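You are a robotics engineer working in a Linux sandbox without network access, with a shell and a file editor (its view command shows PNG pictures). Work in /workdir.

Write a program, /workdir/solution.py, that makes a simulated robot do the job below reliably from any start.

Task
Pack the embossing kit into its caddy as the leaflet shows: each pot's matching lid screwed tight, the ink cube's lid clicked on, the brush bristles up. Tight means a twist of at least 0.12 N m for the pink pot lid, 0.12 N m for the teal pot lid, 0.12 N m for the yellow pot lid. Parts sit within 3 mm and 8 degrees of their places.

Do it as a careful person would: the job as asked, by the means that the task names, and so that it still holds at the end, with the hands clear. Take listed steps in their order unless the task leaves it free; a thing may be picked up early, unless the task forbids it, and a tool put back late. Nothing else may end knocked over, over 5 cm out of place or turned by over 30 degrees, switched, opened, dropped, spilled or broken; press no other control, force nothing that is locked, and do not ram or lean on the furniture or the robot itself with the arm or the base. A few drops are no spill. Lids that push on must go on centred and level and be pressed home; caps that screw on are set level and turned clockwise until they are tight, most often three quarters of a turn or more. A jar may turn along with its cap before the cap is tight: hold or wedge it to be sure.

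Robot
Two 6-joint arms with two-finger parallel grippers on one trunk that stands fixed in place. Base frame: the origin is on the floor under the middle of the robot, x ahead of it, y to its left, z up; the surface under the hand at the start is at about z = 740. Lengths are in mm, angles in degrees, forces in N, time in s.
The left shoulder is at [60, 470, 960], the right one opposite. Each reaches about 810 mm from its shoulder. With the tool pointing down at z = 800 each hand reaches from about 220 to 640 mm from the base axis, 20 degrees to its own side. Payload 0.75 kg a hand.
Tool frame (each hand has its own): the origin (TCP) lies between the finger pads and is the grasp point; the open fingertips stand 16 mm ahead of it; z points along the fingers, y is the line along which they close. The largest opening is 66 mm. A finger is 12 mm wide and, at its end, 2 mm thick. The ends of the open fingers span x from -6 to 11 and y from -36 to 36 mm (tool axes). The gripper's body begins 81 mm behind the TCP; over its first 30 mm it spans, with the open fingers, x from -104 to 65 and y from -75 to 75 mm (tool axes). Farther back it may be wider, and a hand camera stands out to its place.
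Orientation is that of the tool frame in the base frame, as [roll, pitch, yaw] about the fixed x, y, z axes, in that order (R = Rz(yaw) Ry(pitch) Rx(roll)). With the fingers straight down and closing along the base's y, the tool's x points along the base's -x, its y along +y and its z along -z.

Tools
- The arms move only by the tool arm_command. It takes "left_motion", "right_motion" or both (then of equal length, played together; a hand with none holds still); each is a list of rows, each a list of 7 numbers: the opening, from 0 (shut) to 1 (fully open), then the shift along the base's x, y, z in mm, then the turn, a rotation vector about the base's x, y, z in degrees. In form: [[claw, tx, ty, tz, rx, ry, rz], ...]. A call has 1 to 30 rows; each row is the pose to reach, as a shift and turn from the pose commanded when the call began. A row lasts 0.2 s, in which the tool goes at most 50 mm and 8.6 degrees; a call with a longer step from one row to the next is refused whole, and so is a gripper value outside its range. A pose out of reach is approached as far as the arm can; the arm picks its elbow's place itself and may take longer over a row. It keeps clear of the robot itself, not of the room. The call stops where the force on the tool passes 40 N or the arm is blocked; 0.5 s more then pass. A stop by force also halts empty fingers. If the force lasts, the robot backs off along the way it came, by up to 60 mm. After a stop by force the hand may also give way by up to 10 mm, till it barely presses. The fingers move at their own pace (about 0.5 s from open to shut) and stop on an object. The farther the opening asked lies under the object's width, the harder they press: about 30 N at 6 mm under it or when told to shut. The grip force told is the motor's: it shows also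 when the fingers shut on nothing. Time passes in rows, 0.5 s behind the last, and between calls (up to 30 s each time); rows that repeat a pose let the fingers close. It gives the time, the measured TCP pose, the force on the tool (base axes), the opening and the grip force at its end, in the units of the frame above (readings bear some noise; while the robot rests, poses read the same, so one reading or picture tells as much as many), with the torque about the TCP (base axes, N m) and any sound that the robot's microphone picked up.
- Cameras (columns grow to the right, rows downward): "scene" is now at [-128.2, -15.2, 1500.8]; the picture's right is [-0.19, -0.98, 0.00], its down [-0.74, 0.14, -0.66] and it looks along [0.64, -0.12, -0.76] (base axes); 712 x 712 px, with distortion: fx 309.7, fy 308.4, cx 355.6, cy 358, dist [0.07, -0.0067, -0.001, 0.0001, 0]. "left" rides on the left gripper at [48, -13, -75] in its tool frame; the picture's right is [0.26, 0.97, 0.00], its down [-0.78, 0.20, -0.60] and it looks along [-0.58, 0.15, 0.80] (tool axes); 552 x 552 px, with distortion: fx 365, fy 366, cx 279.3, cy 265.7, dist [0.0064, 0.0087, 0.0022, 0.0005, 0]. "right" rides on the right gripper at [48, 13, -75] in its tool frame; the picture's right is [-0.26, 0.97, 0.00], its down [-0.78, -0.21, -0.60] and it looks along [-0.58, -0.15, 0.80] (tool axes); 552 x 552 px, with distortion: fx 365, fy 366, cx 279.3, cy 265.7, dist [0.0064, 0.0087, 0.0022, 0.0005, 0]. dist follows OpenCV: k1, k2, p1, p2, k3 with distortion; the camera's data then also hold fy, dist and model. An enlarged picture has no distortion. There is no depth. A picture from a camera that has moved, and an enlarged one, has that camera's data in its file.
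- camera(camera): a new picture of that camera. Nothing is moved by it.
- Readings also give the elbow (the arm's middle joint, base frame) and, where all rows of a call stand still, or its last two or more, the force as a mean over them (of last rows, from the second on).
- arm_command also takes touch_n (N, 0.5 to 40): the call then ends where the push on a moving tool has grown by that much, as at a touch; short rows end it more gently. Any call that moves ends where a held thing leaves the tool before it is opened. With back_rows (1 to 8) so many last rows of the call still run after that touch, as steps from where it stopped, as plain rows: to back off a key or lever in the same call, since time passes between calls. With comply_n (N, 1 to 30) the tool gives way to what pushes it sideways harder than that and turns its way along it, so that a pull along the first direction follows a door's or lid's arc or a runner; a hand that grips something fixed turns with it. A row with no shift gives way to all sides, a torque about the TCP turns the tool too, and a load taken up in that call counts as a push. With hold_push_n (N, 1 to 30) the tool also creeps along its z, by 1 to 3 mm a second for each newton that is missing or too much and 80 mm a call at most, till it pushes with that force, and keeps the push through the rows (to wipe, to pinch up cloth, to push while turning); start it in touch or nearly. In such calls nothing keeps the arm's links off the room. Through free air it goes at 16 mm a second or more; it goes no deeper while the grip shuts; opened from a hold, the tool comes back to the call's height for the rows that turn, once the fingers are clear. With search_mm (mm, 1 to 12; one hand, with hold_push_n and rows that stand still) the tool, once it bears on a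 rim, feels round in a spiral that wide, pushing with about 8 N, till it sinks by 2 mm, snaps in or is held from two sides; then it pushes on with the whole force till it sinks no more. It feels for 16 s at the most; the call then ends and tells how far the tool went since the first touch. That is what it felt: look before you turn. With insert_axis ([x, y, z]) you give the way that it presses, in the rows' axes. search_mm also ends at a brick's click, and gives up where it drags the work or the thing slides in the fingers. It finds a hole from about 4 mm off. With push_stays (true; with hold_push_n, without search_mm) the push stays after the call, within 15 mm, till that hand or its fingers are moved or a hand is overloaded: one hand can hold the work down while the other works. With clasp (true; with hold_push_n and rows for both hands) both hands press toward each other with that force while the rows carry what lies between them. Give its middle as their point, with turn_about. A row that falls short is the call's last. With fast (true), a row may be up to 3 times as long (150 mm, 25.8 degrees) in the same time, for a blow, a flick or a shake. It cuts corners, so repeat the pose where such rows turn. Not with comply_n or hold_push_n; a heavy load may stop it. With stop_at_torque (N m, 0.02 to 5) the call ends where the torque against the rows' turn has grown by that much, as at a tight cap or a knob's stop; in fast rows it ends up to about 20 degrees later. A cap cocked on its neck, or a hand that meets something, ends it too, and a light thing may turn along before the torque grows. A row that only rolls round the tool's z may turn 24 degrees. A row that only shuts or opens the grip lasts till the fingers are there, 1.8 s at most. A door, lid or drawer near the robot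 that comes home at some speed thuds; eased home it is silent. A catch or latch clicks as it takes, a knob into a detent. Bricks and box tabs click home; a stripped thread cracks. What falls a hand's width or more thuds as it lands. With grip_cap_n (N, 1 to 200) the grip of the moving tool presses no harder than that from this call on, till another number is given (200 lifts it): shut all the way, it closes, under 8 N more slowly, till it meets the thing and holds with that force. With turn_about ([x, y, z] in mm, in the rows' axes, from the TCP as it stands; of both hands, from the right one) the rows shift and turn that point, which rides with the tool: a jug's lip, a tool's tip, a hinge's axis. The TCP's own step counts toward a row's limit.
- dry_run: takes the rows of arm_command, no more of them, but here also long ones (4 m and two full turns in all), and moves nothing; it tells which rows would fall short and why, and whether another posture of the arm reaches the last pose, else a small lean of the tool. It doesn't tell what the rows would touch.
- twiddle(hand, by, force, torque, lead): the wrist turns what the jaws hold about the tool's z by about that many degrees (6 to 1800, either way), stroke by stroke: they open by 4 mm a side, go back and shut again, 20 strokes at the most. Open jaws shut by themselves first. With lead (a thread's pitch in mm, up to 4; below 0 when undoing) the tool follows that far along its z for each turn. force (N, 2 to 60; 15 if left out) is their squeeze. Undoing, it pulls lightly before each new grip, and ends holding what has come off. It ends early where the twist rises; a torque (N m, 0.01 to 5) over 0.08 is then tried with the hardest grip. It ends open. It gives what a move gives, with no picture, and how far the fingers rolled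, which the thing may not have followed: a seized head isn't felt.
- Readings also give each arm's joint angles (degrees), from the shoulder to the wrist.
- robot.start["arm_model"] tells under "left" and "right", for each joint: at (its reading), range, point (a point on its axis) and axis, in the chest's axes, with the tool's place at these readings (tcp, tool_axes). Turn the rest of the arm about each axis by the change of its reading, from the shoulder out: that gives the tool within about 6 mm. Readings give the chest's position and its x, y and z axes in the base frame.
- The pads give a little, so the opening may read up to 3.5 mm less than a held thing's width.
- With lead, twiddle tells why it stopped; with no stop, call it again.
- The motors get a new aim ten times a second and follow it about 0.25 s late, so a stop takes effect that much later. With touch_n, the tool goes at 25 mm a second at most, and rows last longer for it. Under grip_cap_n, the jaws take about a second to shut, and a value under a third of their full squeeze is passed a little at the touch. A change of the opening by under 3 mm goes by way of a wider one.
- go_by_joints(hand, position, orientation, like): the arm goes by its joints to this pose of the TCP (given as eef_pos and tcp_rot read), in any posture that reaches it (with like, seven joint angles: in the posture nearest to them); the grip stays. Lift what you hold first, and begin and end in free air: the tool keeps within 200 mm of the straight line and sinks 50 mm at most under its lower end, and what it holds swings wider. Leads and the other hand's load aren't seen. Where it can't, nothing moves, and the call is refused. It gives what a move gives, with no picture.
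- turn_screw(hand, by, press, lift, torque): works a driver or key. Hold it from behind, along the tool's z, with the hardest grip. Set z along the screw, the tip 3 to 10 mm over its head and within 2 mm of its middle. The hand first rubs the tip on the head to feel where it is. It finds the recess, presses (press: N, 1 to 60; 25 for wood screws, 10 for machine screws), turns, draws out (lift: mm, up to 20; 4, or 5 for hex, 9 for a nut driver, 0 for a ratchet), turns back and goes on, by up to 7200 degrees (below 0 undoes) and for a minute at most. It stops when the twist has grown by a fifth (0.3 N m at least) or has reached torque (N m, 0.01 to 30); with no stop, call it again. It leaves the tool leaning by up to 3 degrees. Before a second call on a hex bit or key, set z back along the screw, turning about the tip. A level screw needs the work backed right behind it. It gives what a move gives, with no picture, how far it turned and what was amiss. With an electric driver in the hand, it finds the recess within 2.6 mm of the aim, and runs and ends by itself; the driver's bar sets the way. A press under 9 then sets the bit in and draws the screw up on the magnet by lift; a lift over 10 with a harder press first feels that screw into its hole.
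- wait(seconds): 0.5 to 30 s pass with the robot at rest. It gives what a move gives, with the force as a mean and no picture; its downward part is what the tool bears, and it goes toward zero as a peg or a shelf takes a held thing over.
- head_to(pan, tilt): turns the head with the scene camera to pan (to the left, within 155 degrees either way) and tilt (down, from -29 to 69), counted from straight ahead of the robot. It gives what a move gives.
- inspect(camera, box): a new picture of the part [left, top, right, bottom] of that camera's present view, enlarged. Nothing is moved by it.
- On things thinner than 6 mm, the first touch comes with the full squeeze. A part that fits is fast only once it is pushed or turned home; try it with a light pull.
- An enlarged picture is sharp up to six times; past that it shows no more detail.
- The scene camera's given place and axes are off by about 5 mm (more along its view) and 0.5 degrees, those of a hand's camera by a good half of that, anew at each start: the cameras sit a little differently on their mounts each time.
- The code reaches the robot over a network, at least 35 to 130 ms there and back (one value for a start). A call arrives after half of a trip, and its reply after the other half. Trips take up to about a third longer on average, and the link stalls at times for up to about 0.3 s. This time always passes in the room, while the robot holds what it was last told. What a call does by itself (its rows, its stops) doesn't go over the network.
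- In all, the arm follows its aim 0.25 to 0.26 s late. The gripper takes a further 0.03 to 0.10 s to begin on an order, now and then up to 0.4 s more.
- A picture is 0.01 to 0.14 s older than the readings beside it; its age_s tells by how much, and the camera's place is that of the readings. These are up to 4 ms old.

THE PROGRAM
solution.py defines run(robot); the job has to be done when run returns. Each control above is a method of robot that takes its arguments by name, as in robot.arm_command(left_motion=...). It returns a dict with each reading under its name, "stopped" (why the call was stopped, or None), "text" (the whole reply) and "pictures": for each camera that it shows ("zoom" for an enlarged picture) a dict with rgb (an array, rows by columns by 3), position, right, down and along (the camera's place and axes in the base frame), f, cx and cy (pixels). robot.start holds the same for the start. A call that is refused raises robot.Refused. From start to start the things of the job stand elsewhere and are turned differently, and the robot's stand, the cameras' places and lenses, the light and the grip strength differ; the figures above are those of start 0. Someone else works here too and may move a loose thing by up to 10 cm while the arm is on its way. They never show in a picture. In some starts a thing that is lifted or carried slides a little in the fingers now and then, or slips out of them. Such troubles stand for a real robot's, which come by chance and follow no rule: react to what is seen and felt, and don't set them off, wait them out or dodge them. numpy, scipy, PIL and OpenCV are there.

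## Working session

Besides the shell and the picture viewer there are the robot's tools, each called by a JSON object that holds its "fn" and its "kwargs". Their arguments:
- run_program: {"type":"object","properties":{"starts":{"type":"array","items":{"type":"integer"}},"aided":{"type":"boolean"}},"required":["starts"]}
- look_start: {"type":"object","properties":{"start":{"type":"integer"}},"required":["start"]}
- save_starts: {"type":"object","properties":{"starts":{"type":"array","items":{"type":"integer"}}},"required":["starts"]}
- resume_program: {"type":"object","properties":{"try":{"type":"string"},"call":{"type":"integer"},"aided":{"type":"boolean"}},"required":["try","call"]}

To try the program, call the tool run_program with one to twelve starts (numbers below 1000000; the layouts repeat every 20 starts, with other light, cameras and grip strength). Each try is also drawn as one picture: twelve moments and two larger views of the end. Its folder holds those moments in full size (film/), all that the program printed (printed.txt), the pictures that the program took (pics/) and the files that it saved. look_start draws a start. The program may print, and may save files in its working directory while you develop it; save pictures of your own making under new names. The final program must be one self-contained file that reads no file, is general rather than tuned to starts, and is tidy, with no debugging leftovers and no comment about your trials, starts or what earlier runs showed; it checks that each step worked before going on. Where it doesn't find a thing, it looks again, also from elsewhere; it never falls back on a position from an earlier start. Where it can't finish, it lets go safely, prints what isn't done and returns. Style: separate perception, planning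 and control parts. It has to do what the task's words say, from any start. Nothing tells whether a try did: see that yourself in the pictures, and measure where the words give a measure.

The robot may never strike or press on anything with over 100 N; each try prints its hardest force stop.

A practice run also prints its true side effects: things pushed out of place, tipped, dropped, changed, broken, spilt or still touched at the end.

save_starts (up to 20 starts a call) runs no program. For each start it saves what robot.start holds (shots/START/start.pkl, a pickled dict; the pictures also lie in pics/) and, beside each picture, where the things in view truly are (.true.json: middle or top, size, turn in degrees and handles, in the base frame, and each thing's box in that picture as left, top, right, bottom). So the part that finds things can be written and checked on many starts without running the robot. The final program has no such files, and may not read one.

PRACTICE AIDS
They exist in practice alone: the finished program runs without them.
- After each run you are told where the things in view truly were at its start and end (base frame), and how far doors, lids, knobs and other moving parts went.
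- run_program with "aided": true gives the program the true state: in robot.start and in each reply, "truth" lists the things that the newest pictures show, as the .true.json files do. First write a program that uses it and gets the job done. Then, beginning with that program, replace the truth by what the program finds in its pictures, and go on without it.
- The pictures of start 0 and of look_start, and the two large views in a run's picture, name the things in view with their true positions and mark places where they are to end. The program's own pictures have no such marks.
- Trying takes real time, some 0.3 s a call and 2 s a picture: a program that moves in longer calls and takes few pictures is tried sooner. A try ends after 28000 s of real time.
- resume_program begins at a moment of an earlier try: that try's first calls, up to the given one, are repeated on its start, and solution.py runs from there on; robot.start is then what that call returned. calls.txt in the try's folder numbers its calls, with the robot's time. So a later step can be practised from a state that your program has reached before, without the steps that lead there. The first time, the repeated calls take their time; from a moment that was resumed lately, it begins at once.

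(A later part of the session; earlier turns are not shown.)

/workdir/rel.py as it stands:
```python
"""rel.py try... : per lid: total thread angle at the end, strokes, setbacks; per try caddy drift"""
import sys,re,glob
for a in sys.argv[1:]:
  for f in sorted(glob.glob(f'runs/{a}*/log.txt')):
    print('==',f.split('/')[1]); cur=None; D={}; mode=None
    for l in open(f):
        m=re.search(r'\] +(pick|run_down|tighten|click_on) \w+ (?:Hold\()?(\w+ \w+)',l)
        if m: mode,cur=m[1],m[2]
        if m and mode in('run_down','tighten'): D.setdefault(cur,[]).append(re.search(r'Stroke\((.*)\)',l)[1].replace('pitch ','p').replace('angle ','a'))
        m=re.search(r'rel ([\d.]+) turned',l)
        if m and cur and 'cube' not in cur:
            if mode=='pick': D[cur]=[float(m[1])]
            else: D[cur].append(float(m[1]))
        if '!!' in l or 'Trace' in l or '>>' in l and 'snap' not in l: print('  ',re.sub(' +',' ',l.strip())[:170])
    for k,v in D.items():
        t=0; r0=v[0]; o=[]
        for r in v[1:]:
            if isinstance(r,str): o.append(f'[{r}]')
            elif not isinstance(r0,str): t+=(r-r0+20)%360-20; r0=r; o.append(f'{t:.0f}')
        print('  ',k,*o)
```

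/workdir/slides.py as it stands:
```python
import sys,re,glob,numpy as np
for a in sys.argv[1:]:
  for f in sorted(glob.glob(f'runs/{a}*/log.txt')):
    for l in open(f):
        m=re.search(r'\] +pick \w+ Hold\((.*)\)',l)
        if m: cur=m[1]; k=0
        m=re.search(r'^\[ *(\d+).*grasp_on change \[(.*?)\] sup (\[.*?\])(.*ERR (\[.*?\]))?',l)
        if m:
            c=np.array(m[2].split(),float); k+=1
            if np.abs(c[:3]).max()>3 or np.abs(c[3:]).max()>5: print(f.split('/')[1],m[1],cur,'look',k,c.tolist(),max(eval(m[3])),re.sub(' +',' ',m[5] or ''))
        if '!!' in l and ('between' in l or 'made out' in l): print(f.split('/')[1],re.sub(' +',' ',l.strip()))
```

```bash
cd /workdir && ls && wc -l src/*.py
```

```text
an1.py
build.py
cadba.py
cadfit.py
cadfits.pkl
cadfits2.pkl
cls.py
dev.py
dims.py
drift.py
ed.py
finfit.py
fr.py
fr2.py
fr3.py
fr4.py
hov.py
intr.py
intr2.py
kin.py
kinfit.py
kp.py
lg.sh
mont.py
old
ov.py
pics
q.py
qs.py
rec.py
rect.py
rel.py
replay.py
runs
shots
slides.py
sm.sh
solution.py
src
src_bak_055
start0
steps_all.pkl
t1.py
t10.py
t11.py
t12.py
t13.py
t14.py
t15.py
t16.py
t17.py
t18.py
t19.py
t2.py
t20.py
t3.py
t4.py
t5.py
t6.py
t7.py
t8.py
t9.py
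tl.py
tr.py
truth_all.txt
v
x
x13.py
xarm.py
xlib.py
xx.sh
   72 src/a_base.py
   94 src/b_kin.py
  316 src/c_shapes.py
  286 src/d_views.py
  280 src/e_eyes.py
  118 src/f_hand.py
  246 src/g_plan.py
  169 src/h_arm.py
  387 src/i_job.py
 1968 total
```

{"fn": "run_program", "kwargs": {"starts": [74,75,76,77,78,80,82,85], "aided": true}}

```text
start 74: the program ran to its end; ended at 1349 s after 760 calls; force stops 0; side effects: none; picture: runs/056_start74/film.png
truly, at the start (base frame, mm): kit caddy middle [472.0, -101.0, 760.0], turned 105.0 degrees; pink powder pot middle [324.0, 34.0, 773.0], turned -31.0 degrees; teal powder pot middle [509.0, 182.0, 773.0], turned 146.0 degrees; yellow powder pot middle [370.0, 306.0, 773.0], turned 113.0 degrees; mini ink cube middle [355.0, 188.0, 763.0], turned 106.0 degrees; dusting brush middle [470.0, -340.0, 803.0], turned 90.0 degrees; pink pot lid middle [324.0, -46.0, 755.0], turned -161.0 degrees; teal pot lid middle [520.0, -269.0, 755.0], turned -40.0 degrees; yellow pot lid middle [577.0, -369.0, 755.0], turned -21.0 degrees; ink cube lid middle [357.0, -348.0, 755.0], turned 169.0 degrees; brush stand middle [470.0, -340.0, 760.0], turned -90.0 degrees; embossing kit project board middle [455.0, -25.0, 744.0], turned -90.0 degrees
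truly, at the end (base frame, mm): kit caddy middle [466.0, -103.0, 760.0], turned 104.0 degrees; pink powder pot middle [453.0, -178.0, 780.0], turned -144.0 degrees; teal powder pot middle [436.0, -111.0, 780.0], turned -104.0 degrees; yellow powder pot middle [418.0, -43.0, 780.0], turned -113.0 degrees; mini ink cube middle [506.0, -130.0, 770.0], turned 104.0 degrees; dusting brush middle [481.0, -27.0, 805.0], turned 179.0 degrees; pink pot lid middle [453.0, -178.0, 801.0], turned -1.0 degrees; teal pot lid middle [436.0, -111.0, 801.0], turned 122.0 degrees; yellow pot lid middle [418.0, -43.0, 801.0], turned 115.0 degrees; ink cube lid middle [506.0, -130.0, 784.0], turned 105.0 degrees; brush stand middle [467.0, -341.0, 760.0], turned -90.0 degrees
Setback: the teal pot does not go in
Setback: the teal pot does not go in
The kit is packed.
calls 760 clock 1348.7 cpu 75

start 75: the program ran to its end; ended at 1223 s after 693 calls; force stops 0; side effects: none; picture: runs/056_start75/film.png
truly, at the start (base frame, mm): kit caddy middle [437.0, -100.0, 760.0], turned -89.0 degrees; pink powder pot middle [282.0, -88.0, 773.0], turned -56.0 degrees; teal powder pot middle [293.0, 80.0, 773.0], turned -170.0 degrees; yellow powder pot middle [464.0, 55.0, 773.0], turned 111.0 degrees; mini ink cube middle [442.0, 278.0, 759.0], turned -87.0 degrees; dusting brush middle [426.0, -416.0, 803.0], turned 91.0 degrees; pink pot lid middle [465.0, -329.0, 755.0], turned 54.0 degrees; teal pot lid middle [304.0, -326.0, 755.0], turned 146.0 degrees; yellow pot lid middle [310.0, -154.0, 755.0], turned 180.0 degrees; ink cube lid middle [316.0, -224.0, 755.0], turned 18.0 degrees; brush stand middle [426.0, -416.0, 760.0], turned -89.0 degrees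; embossing kit project board middle [405.0, -101.0, 744.0], turned -89.0 degrees; embossing kit leaflet middle [700.0, -229.0, 873.0], turned -95.0 degrees; teal t-shirt middle [609.0, -628.0, 776.0], its own corners (two of the hem, then the upper outer ends) [[605.0, -549.0, 745.0], [613.0, -621.0, 745.0], [511.0, -677.0, 745.0], [686.0, -573.0, 745.0]], the middle of its top edge [586.0, -712.0, 749.0], 20% lying open; shirt basket middle [600.0, -625.0, 765.0], turned -180.0 degrees
truly, at the end (base frame, mm): kit caddy middle [432.0, -103.0, 760.0], turned -90.0 degrees; pink powder pot middle [462.0, -33.0, 780.0], turned 178.0 degrees; teal powder pot middle [462.0, -103.0, 780.0], turned 66.0 degrees; yellow powder pot middle [463.0, -173.0, 780.0], turned 65.0 degrees; mini ink cube middle [398.0, -68.0, 770.0], turned 90.0 degrees; dusting brush middle [399.0, -173.0, 805.0], turned 90.0 degrees; pink pot lid middle [462.0, -33.0, 801.0], turned -40.0 degrees; teal pot lid middle [462.0, -103.0, 801.0], turned 67.0 degrees; yellow pot lid middle [463.0, -173.0, 801.0], turned -12.0 degrees; ink cube lid middle [398.0, -68.0, 784.0], turned 90.0 degrees; brush stand middle [426.0, -416.0, 760.0], turned -89.0 degrees
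The kit is packed.
calls 693 clock 1222.9 cpu 69

start 76: the program ran to its end; ended at 1563 s after 842 calls; force stops 0; side effects: none; picture: runs/056_start76/film.png
truly, at the start (base frame, mm): kit caddy middle [469.0, -200.0, 760.0], turned 178.0 degrees; pink powder pot middle [566.0, 169.0, 773.0], turned 120.0 degrees; teal powder pot middle [306.0, -287.0, 773.0], turned 10.0 degrees; yellow powder pot middle [445.0, -6.0, 773.0], turned 88.0 degrees; mini ink cube middle [304.0, 20.0, 763.0], turned 81.0 degrees; dusting brush middle [444.0, -458.0, 803.0], turned 88.0 degrees; pink pot lid middle [535.0, -8.0, 755.0], turned -165.0 degrees; teal pot lid middle [341.0, -564.0, 746.0], turned -123.0 degrees; yellow pot lid middle [370.0, -377.0, 755.0], turned -150.0 degrees; ink cube lid middle [510.0, -365.0, 755.0], turned 27.0 degrees; embossing kit project board middle [438.0, -143.0, 744.0], turned -92.0 degrees; brush stand middle [444.0, -458.0, 760.0], turned -92.0 degrees
truly, at the end (base frame, mm): kit caddy middle [466.0, -202.0, 760.0], turned 177.0 degrees; pink powder pot middle [535.0, -237.0, 780.0], turned -17.0 degrees; teal powder pot middle [465.0, -234.0, 780.0], turned -47.0 degrees; yellow powder pot middle [396.0, -230.0, 780.0], turned 55.0 degrees; mini ink cube middle [505.0, -171.0, 770.0], turned -3.0 degrees; dusting brush middle [398.0, -166.0, 805.0], turned 102.0 degrees; pink pot lid middle [535.0, -237.0, 801.0], turned 55.0 degrees; teal pot lid middle [465.0, -234.0, 801.0], turned 166.0 degrees; yellow pot lid middle [396.0, -230.0, 801.0], turned 67.0 degrees; ink cube lid middle [505.0, -171.0, 784.0], turned -2.0 degrees; brush stand middle [442.0, -459.0, 760.0], turned -92.0 degrees
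The kit is packed.
calls 842 clock 1562.7 cpu 86

start 77: the program ran to its end; ended at 1442 s after 865 calls; force stops 0; side effects: none; picture: runs/056_start77/film.png
truly, at the start (base frame, mm): kit caddy middle [532.0, -28.0, 760.0], turned 91.0 degrees; pink powder pot middle [573.0, 191.0, 773.0], turned -91.0 degrees; teal powder pot middle [427.0, 59.0, 773.0], turned -79.0 degrees; yellow powder pot middle [398.0, -63.0, 773.0], turned 82.0 degrees; mini ink cube middle [430.0, 257.0, 763.0], turned 147.0 degrees; dusting brush middle [457.0, -334.0, 803.0], turned 88.0 degrees; pink pot lid middle [316.0, -222.0, 755.0], turned -45.0 degrees; teal pot lid middle [545.0, -347.0, 755.0], turned 74.0 degrees; yellow pot lid middle [521.0, -198.0, 755.0], turned -84.0 degrees; ink cube lid middle [404.0, -160.0, 755.0], turned -54.0 degrees; brush stand middle [457.0, -334.0, 760.0], turned -92.0 degrees; embossing kit project board middle [451.0, -19.0, 744.0], turned -92.0 degrees
truly, at the end (base frame, mm): kit caddy middle [531.0, -28.0, 760.0], turned 91.0 degrees; pink powder pot middle [502.0, -98.0, 780.0], turned 136.0 degrees; teal powder pot middle [500.0, -29.0, 780.0], turned 179.0 degrees; yellow powder pot middle [498.0, 42.0, 780.0], turned -41.0 degrees; mini ink cube middle [565.0, -63.0, 770.0], turned 1.0 degrees; dusting brush middle [563.0, 43.0, 805.0], turned -166.0 degrees; pink pot lid middle [502.0, -98.0, 801.0], turned 139.0 degrees; teal pot lid middle [500.0, -29.0, 801.0], turned -31.0 degrees; yellow pot lid middle [498.0, 42.0, 801.0], turned 2.0 degrees; ink cube lid middle [565.0, -63.0, 784.0], turned 1.0 degrees; brush stand middle [456.0, -335.0, 760.0], turned -92.0 degrees
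The kit is packed.
calls 865 clock 1441.8 cpu 78

start 78: the program ran to its end; ended at 1280 s after 743 calls; force stops 0; side effects: none; picture: runs/056_start78/film.png
truly, at the start (base frame, mm): kit caddy middle [388.0, -50.0, 760.0], turned 0.0 degrees; pink powder pot middle [356.0, 166.0, 773.0], turned 2.0 degrees; teal powder pot middle [518.0, 116.0, 773.0], turned -134.0 degrees; yellow powder pot middle [544.0, 230.0, 773.0], turned -163.0 degrees; mini ink cube middle [370.0, 245.0, 763.0], turned -83.0 degrees; dusting brush middle [475.0, -333.0, 803.0], turned 91.0 degrees; pink pot lid middle [335.0, -302.0, 755.0], turned -172.0 degrees; teal pot lid middle [576.0, 10.0, 755.0], turned -44.0 degrees; yellow pot lid middle [399.0, -382.0, 755.0], turned 130.0 degrees; ink cube lid middle [331.0, -171.0, 755.0], turned 69.0 degrees; embossing kit project board middle [456.0, -19.0, 744.0], turned -89.0 degrees; brush stand middle [475.0, -333.0, 760.0], turned -89.0 degrees
truly, at the end (base frame, mm): kit caddy middle [393.0, -47.0, 760.0], turned 1.0 degrees; pink powder pot middle [324.0, -17.0, 780.0], turned -120.0 degrees; teal powder pot middle [393.0, -16.0, 780.0], turned 101.0 degrees; yellow powder pot middle [463.0, -15.0, 780.0], turned 111.0 degrees; mini ink cube middle [357.0, -80.0, 770.0], turned 1.0 degrees; dusting brush middle [464.0, -79.0, 805.0], turned -179.0 degrees; pink pot lid middle [324.0, -17.0, 801.0], turned 26.0 degrees; teal pot lid middle [393.0, -16.0, 801.0], turned 69.0 degrees; yellow pot lid middle [463.0, -15.0, 801.0], turned 85.0 degrees; ink cube lid middle [357.0, -80.0, 784.0], turned 91.0 degrees; brush stand middle [474.0, -334.0, 760.0], turned -89.0 degrees
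The kit is packed.
calls 743 clock 1280.0 cpu 70

start 80: the program ran to its end; ended at 1160 s after 663 calls; force stops 0; side effects: none; picture: runs/056_start80/film.png
truly, at the start (base frame, mm): kit caddy middle [472.0, -134.0, 760.0], turned 99.0 degrees; pink powder pot middle [307.0, 110.0, 773.0], turned -56.0 degrees; teal powder pot middle [303.0, -217.0, 773.0], turned -38.0 degrees; yellow powder pot middle [448.0, 270.0, 760.0], turned 178.0 degrees; mini ink cube middle [299.0, -58.0, 763.0], turned -96.0 degrees; dusting brush middle [419.0, -449.0, 803.0], turned 90.0 degrees; pink pot lid middle [359.0, -332.0, 755.0], turned 106.0 degrees; teal pot lid middle [488.0, -438.0, 755.0], turned 179.0 degrees; yellow pot lid middle [495.0, 22.0, 755.0], turned -12.0 degrees; ink cube lid middle [341.0, -436.0, 755.0], turned 53.0 degrees; embossing kit project board middle [404.0, -134.0, 744.0], turned -90.0 degrees; brush stand middle [419.0, -449.0, 760.0], turned -90.0 degrees; embossing kit leaflet middle [704.0, -85.0, 873.0], turned -85.0 degrees
truly, at the end (base frame, mm): kit caddy middle [471.0, -134.0, 760.0], turned 99.0 degrees; pink powder pot middle [451.0, -208.0, 780.0], turned -123.0 degrees; teal powder pot middle [440.0, -139.0, 780.0], turned -146.0 degrees; yellow powder pot middle [429.0, -70.0, 780.0], turned 158.0 degrees; mini ink cube middle [510.0, -164.0, 770.0], turned -171.0 degrees; dusting brush middle [492.0, -60.0, 805.0], turned 39.0 degrees; pink pot lid middle [451.0, -208.0, 801.0], turned -79.0 degrees; teal pot lid middle [440.0, -139.0, 801.0], turned 46.0 degrees; yellow pot lid middle [429.0, -70.0, 801.0], turned 153.0 degrees; ink cube lid middle [510.0, -164.0, 784.0], turned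 -171.0 degrees; brush stand middle [419.0, -449.0, 760.0], turned -90.0 degrees
The kit is packed.
calls 663 clock 1160.0 cpu 80

start 82: the program ran to its end; ended at 1236 s after 722 calls; force stops 0; side effects: none; picture: runs/056_start82/film.png
truly, at the start (base frame, mm): kit caddy middle [483.0, -167.0, 760.0], turned 81.0 degrees; pink powder pot middle [276.0, -46.0, 773.0], turned -147.0 degrees; teal powder pot middle [457.0, 7.0, 773.0], turned -83.0 degrees; yellow powder pot middle [532.0, 113.0, 773.0], turned -118.0 degrees; mini ink cube middle [422.0, 119.0, 763.0], turned -54.0 degrees; dusting brush middle [420.0, -490.0, 803.0], turned 90.0 degrees; pink pot lid middle [503.0, -464.0, 755.0], turned -14.0 degrees; teal pot lid middle [310.0, -156.0, 755.0], turned -25.0 degrees; yellow pot lid middle [299.0, -291.0, 755.0], turned -78.0 degrees; ink cube lid middle [288.0, -471.0, 755.0], turned 103.0 degrees; embossing kit project board middle [405.0, -175.0, 744.0], turned -90.0 degrees; brush stand middle [420.0, -490.0, 760.0], turned -90.0 degrees; embossing kit leaflet middle [711.0, -164.0, 873.0], turned -82.0 degrees
truly, at the end (base frame, mm): kit caddy middle [481.0, -170.0, 760.0], turned 81.0 degrees; pink powder pot middle [439.0, -235.0, 780.0], turned 92.0 degrees; teal powder pot middle [450.0, -166.0, 780.0], turned 115.0 degrees; yellow powder pot middle [461.0, -97.0, 780.0], turned -154.0 degrees; mini ink cube middle [507.0, -211.0, 770.0], turned -99.0 degrees; dusting brush middle [524.0, -107.0, 805.0], turned -158.0 degrees; pink pot lid middle [439.0, -235.0, 801.0], turned -179.0 degrees; teal pot lid middle [450.0, -166.0, 801.0], turned 143.0 degrees; yellow pot lid middle [461.0, -97.0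, 801.0], turned 7.0 degrees; ink cube lid middle [507.0, -211.0, 784.0], turned 81.0 degrees; brush stand middle [419.0, -490.0, 760.0], turned -90.0 degrees; embossing kit project board middle [405.0, -175.0, 744.0], turned -90.0 degrees
The kit is packed.
calls 722 clock 1235.3 cpu 71

start 85: the program ran to its end; ended at 1173 s after 673 calls; force stops 0; side effects: none; picture: runs/056_start85/film.png
truly, at the start (base frame, mm): kit caddy middle [413.0, -88.0, 760.0], turned -34.0 degrees; pink powder pot middle [415.0, 210.0, 773.0], turned 125.0 degrees; teal powder pot middle [397.0, 69.0, 773.0], turned 107.0 degrees; yellow powder pot middle [289.0, 164.0, 773.0], turned -66.0 degrees; mini ink cube middle [510.0, 206.0, 763.0], turned 116.0 degrees; dusting brush middle [420.0, -390.0, 803.0], turned 90.0 degrees; pink pot lid middle [465.0, -240.0, 755.0], turned 90.0 degrees; teal pot lid middle [337.0, -388.0, 755.0], turned 180.0 degrees; yellow pot lid middle [274.0, -304.0, 755.0], turned 133.0 degrees; ink cube lid middle [366.0, -455.0, 751.0], turned 103.0 degrees; brush stand middle [420.0, -390.0, 760.0], turned -90.0 degrees; embossing kit project board middle [405.0, -75.0, 744.0], turned -90.0 degrees; teal t-shirt middle [609.0, -578.0, 776.0], its own corners (two of the hem, then the upper outer ends) [[605.0, -499.0, 745.0], [613.0, -571.0, 745.0], [511.0, -627.0, 745.0], [686.0, -523.0, 745.0]], the middle of its top edge [586.0, -662.0, 749.0], 20% lying open; shirt basket middle [600.0, -575.0, 765.0], turned -180.0 degrees; embossing kit leaflet middle [711.0, -32.0, 873.0], turned -92.0 degrees
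truly, at the end (base frame, mm): kit caddy middle [413.0, -85.0, 760.0], turned -35.0 degrees; pink powder pot middle [373.0, -19.0, 780.0], turned 49.0 degrees; teal powder pot middle [431.0, -61.0, 780.0], turned -48.0 degrees; yellow powder pot middle [488.0, -101.0, 780.0], turned 97.0 degrees; mini ink cube middle [364.0, -92.0, 770.0], turned 54.0 degrees; dusting brush middle [450.0, -153.0, 805.0], turned -140.0 degrees; pink pot lid middle [373.0, -19.0, 801.0], turned -72.0 degrees; teal pot lid middle [431.0, -61.0, 801.0], turned 106.0 degrees; yellow pot lid middle [488.0, -101.0, 801.0], turned -173.0 degrees; ink cube lid middle [364.0, -92.0, 784.0], turned -125.0 degrees; brush stand middle [418.0, -390.0, 760.0], turned -90.0 degrees; teal t-shirt middle [609.0, -578.0, 776.0], its own corners (two of the hem, then the upper outer ends) [[605.0, -499.0, 745.0], [613.0, -571.0, 745.0], [511.0, -627.0, 745.0], [686.0, -523.0, 745.0]], the middle of its top edge [586.0, -662.0, 749.0], 20% lying open; shirt basket middle [600.0, -575.0, 765.0], turned -180.0 degrees
The kit is packed.
calls 673 clock 1172.9 cpu 68
```

```bash
cd /workdir && python rel.py 056; python drift.py 056; python slides.py 056
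```

```text
== 056_start74
   [ 120 276.1] !! put the teal pot does not go in
   [ 142 312.0] !! put the teal pot does not go in
   pink lid [right p0 a270] 256 427 [right p-15 a36] 451 450 450
   teal lid [right p0 a270] 263 431 [right p-15 a36] 451 450 450 450
   yellow lid [right p0 a270] 263 437 [right p-15 a36] 451 450 451
== 056_start75
   pink lid [right p-10 a84] 83 164 247 329 412 433 [right p-20 a36] 450 449 450
   teal lid [right p0 a270] 267 437 [right p-15 a36] 450 450 451
   yellow lid [right p0 a270] 262 432 [right p-15 a36] 451 451 451
== 056_start76
   pink lid [right p0 a270] 265 433 [right p-15 a36] 449 449 449
   teal lid [right p0 a270] 244 419 [right p-15 a36] 447 450 450
   yellow lid [right p0 a270] 230 399 [right p-15 a36] 435 451 450 450
== 056_start77
   pink lid [right p0 a270] 261 430 [right p-20 a36] 449 449 449
   teal lid [right p-20 a60] 59 117 177 236 294 353 413 432 [right p-20 a36] 450 450 451
   yellow lid [left p-20 a66] 63 127 192 258 322 387 431 [left p-20 a36] 450 450 449 450
== 056_start78
   pink lid [right p0 a270] 266 436 [left p-20 a36] 450 450 450
   teal lid [right p0 a270] 267 435 [left p-20 a36] 450 450 451
   yellow lid [right p-10 a66] 65 131 195 259 324 389 430 [right p-20 a36] 449 449 450
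== 056_start80
   pink lid [right p0 a270] 265 433 [right p-15 a36] 451 450 450
   teal lid [right p0 a270] 263 434 [right p-15 a36] 450 450 450
   yellow lid [right p0 a270] 267 436 [right p-15 a36] 450 450 449
== 056_start82
   pink lid [right p0 a270] 264 433 [right p-15 a36] 450 450 450
   teal lid [right p0 a270] 265 430 [right p-15 a36] 450 450 450
   yellow lid [right p0 a270] 266 425 [right p-15 a36] 450 451 450
== 056_start85
   pink lid [right p0 a270] 265 437 [left p-20 a36] 450 450 450
   teal lid [right p0 a270] 265 434 [right p-15 a36] 450 449 449
   yellow lid [right p0 a270] 266 436 [right p-15 a36] 449 449 450
056_start74 {'caddy': [-6.0, -2.0, -1.0], 'stand': [-3.0, -1.0, 0.0], 'board': [-1.0, -1.0, 0.0]} | put[0, 3, 0] run_down[-3, -3, -1] tighten[-3, -2, 0]
056_start75 {'caddy': [-5.0, -3.0, -1.0], 'stand': [0.0, 0.0, 0.0], 'board': [-1.0, 0.0, 0.0]} | put[-1, 1, -1] run_down[-1, -1, 0] tighten[-3, -3, 0]
056_start76 {'caddy': [-3.0, -2.0, -1.0], 'board': [-1.0, 0.0, 0.0], 'stand': [-2.0, -1.0, 0.0]} | put[1, 0, 0] tighten[-2, 0, 0] run_down[-2, -2, -1]
056_start77 {'caddy': [-1.0, 0.0, 0.0], 'stand': [-1.0, -1.0, 0.0], 'board': [-1.0, 0.0, 0.0]} | put[2, 1, 1] run_down[0, -1, 0] tighten[-3, 0, -1]
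056_start78 {'caddy': [5.0, 3.0, 1.0], 'board': [0.0, 0.0, 0.0], 'stand': [-1.0, -1.0, 0.0]} | put[7, 1, 1] run_down[0, 2, 0] tighten[-2, 0, 0]
056_start80 {'caddy': [-1.0, 0.0, 0.0], 'board': [-1.0, 0.0, 0.0], 'stand': [0.0, 0.0, 0.0]} | put[0, 1, 0] run_down[2, 1, 0] tighten[-3, -2, 0]
056_start82 {'caddy': [-2.0, -3.0, 0.0], 'board': [0.0, 0.0, 0.0], 'stand': [-1.0, 0.0, 0.0]} | put[2, 0, 1] run_down[-2, -2, 0] tighten[-2, -1, -1]
056_start85 {'caddy': [0.0, 3.0, -1.0], 'stand': [-2.0, 0.0, 0.0], 'board': [0.0, 0.0, 0.0]} | put[2, 2, 1] run_down[0, 2, 0] tighten[-2, -1, -2]
056_start74 109 teal pot,left,pitch -40,cost 2.4 look 3 [0.6, 0.2, -1.6, 0.1, 5.8, -0.1] 0.62 [ 2.1 -0. 1.6]
056_start74 149 teal pot,left,pitch -40,cost 2.4 look 8 [-0.8, -0.4, 1.9, 0.7, -6.4, -0.5] 0.49 [-2.3 2.4 1. ]
056_start74 192 yellow pot,left,pitch -20,cost 0.9 look 2 [1.3, -0.1, 5.1, -0.6, 0.3, 0.1] 0.91 [1.4 1.2 0.6]
056_start74 733 brush,right,pitch -20,cost 0.8 look 1 [-0.7, 0.1, -2.2, 0.5, -6.7, -0.2] 0.83 [-0.9 0. 2.6]
056_start76 340 teal lid,right,pitch 10,cost 0.5 look 1 [-0.9, -0.2, 1.3, 0.2, -5.9, -0.1] 0.93 [-3.9 1.1 -2. ]
056_start78 721 brush,right,pitch -20,cost 0.8 look 1 [-1.0, 0.3, -1.2, 0.2, -6.3, -0.1] 0.86 [ 0.9 -0.9 0.9]
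056_start82 441 yellow lid,right,pitch 10,cost 0.6 look 1 [-2.0, -0.2, 2.4, 0.0, -6.5, 0.3] 0.95 [ 0.2 -0.7 -3.2]
056_start82 696 brush,right,pitch -20,cost 0.8 look 1 [-1.1, 0.1, -0.2, 0.5, -5.8, -0.3] 0.83 [-0.7 1.6 -0.5]
056_start82 699 brush,right,pitch -20,cost 0.8 look 2 [0.5, 0.0, 2.8, -0.9, 6.6, 0.3] 0.89 [ 0.2 -0.4 -3. ]
056_start85 647 brush,right,pitch -20,cost 0.9 look 1 [-1.1, -0.1, 0.1, 0.8, -6.3, -0.4] 0.75 [-1.6 -3.7 1.1]
```

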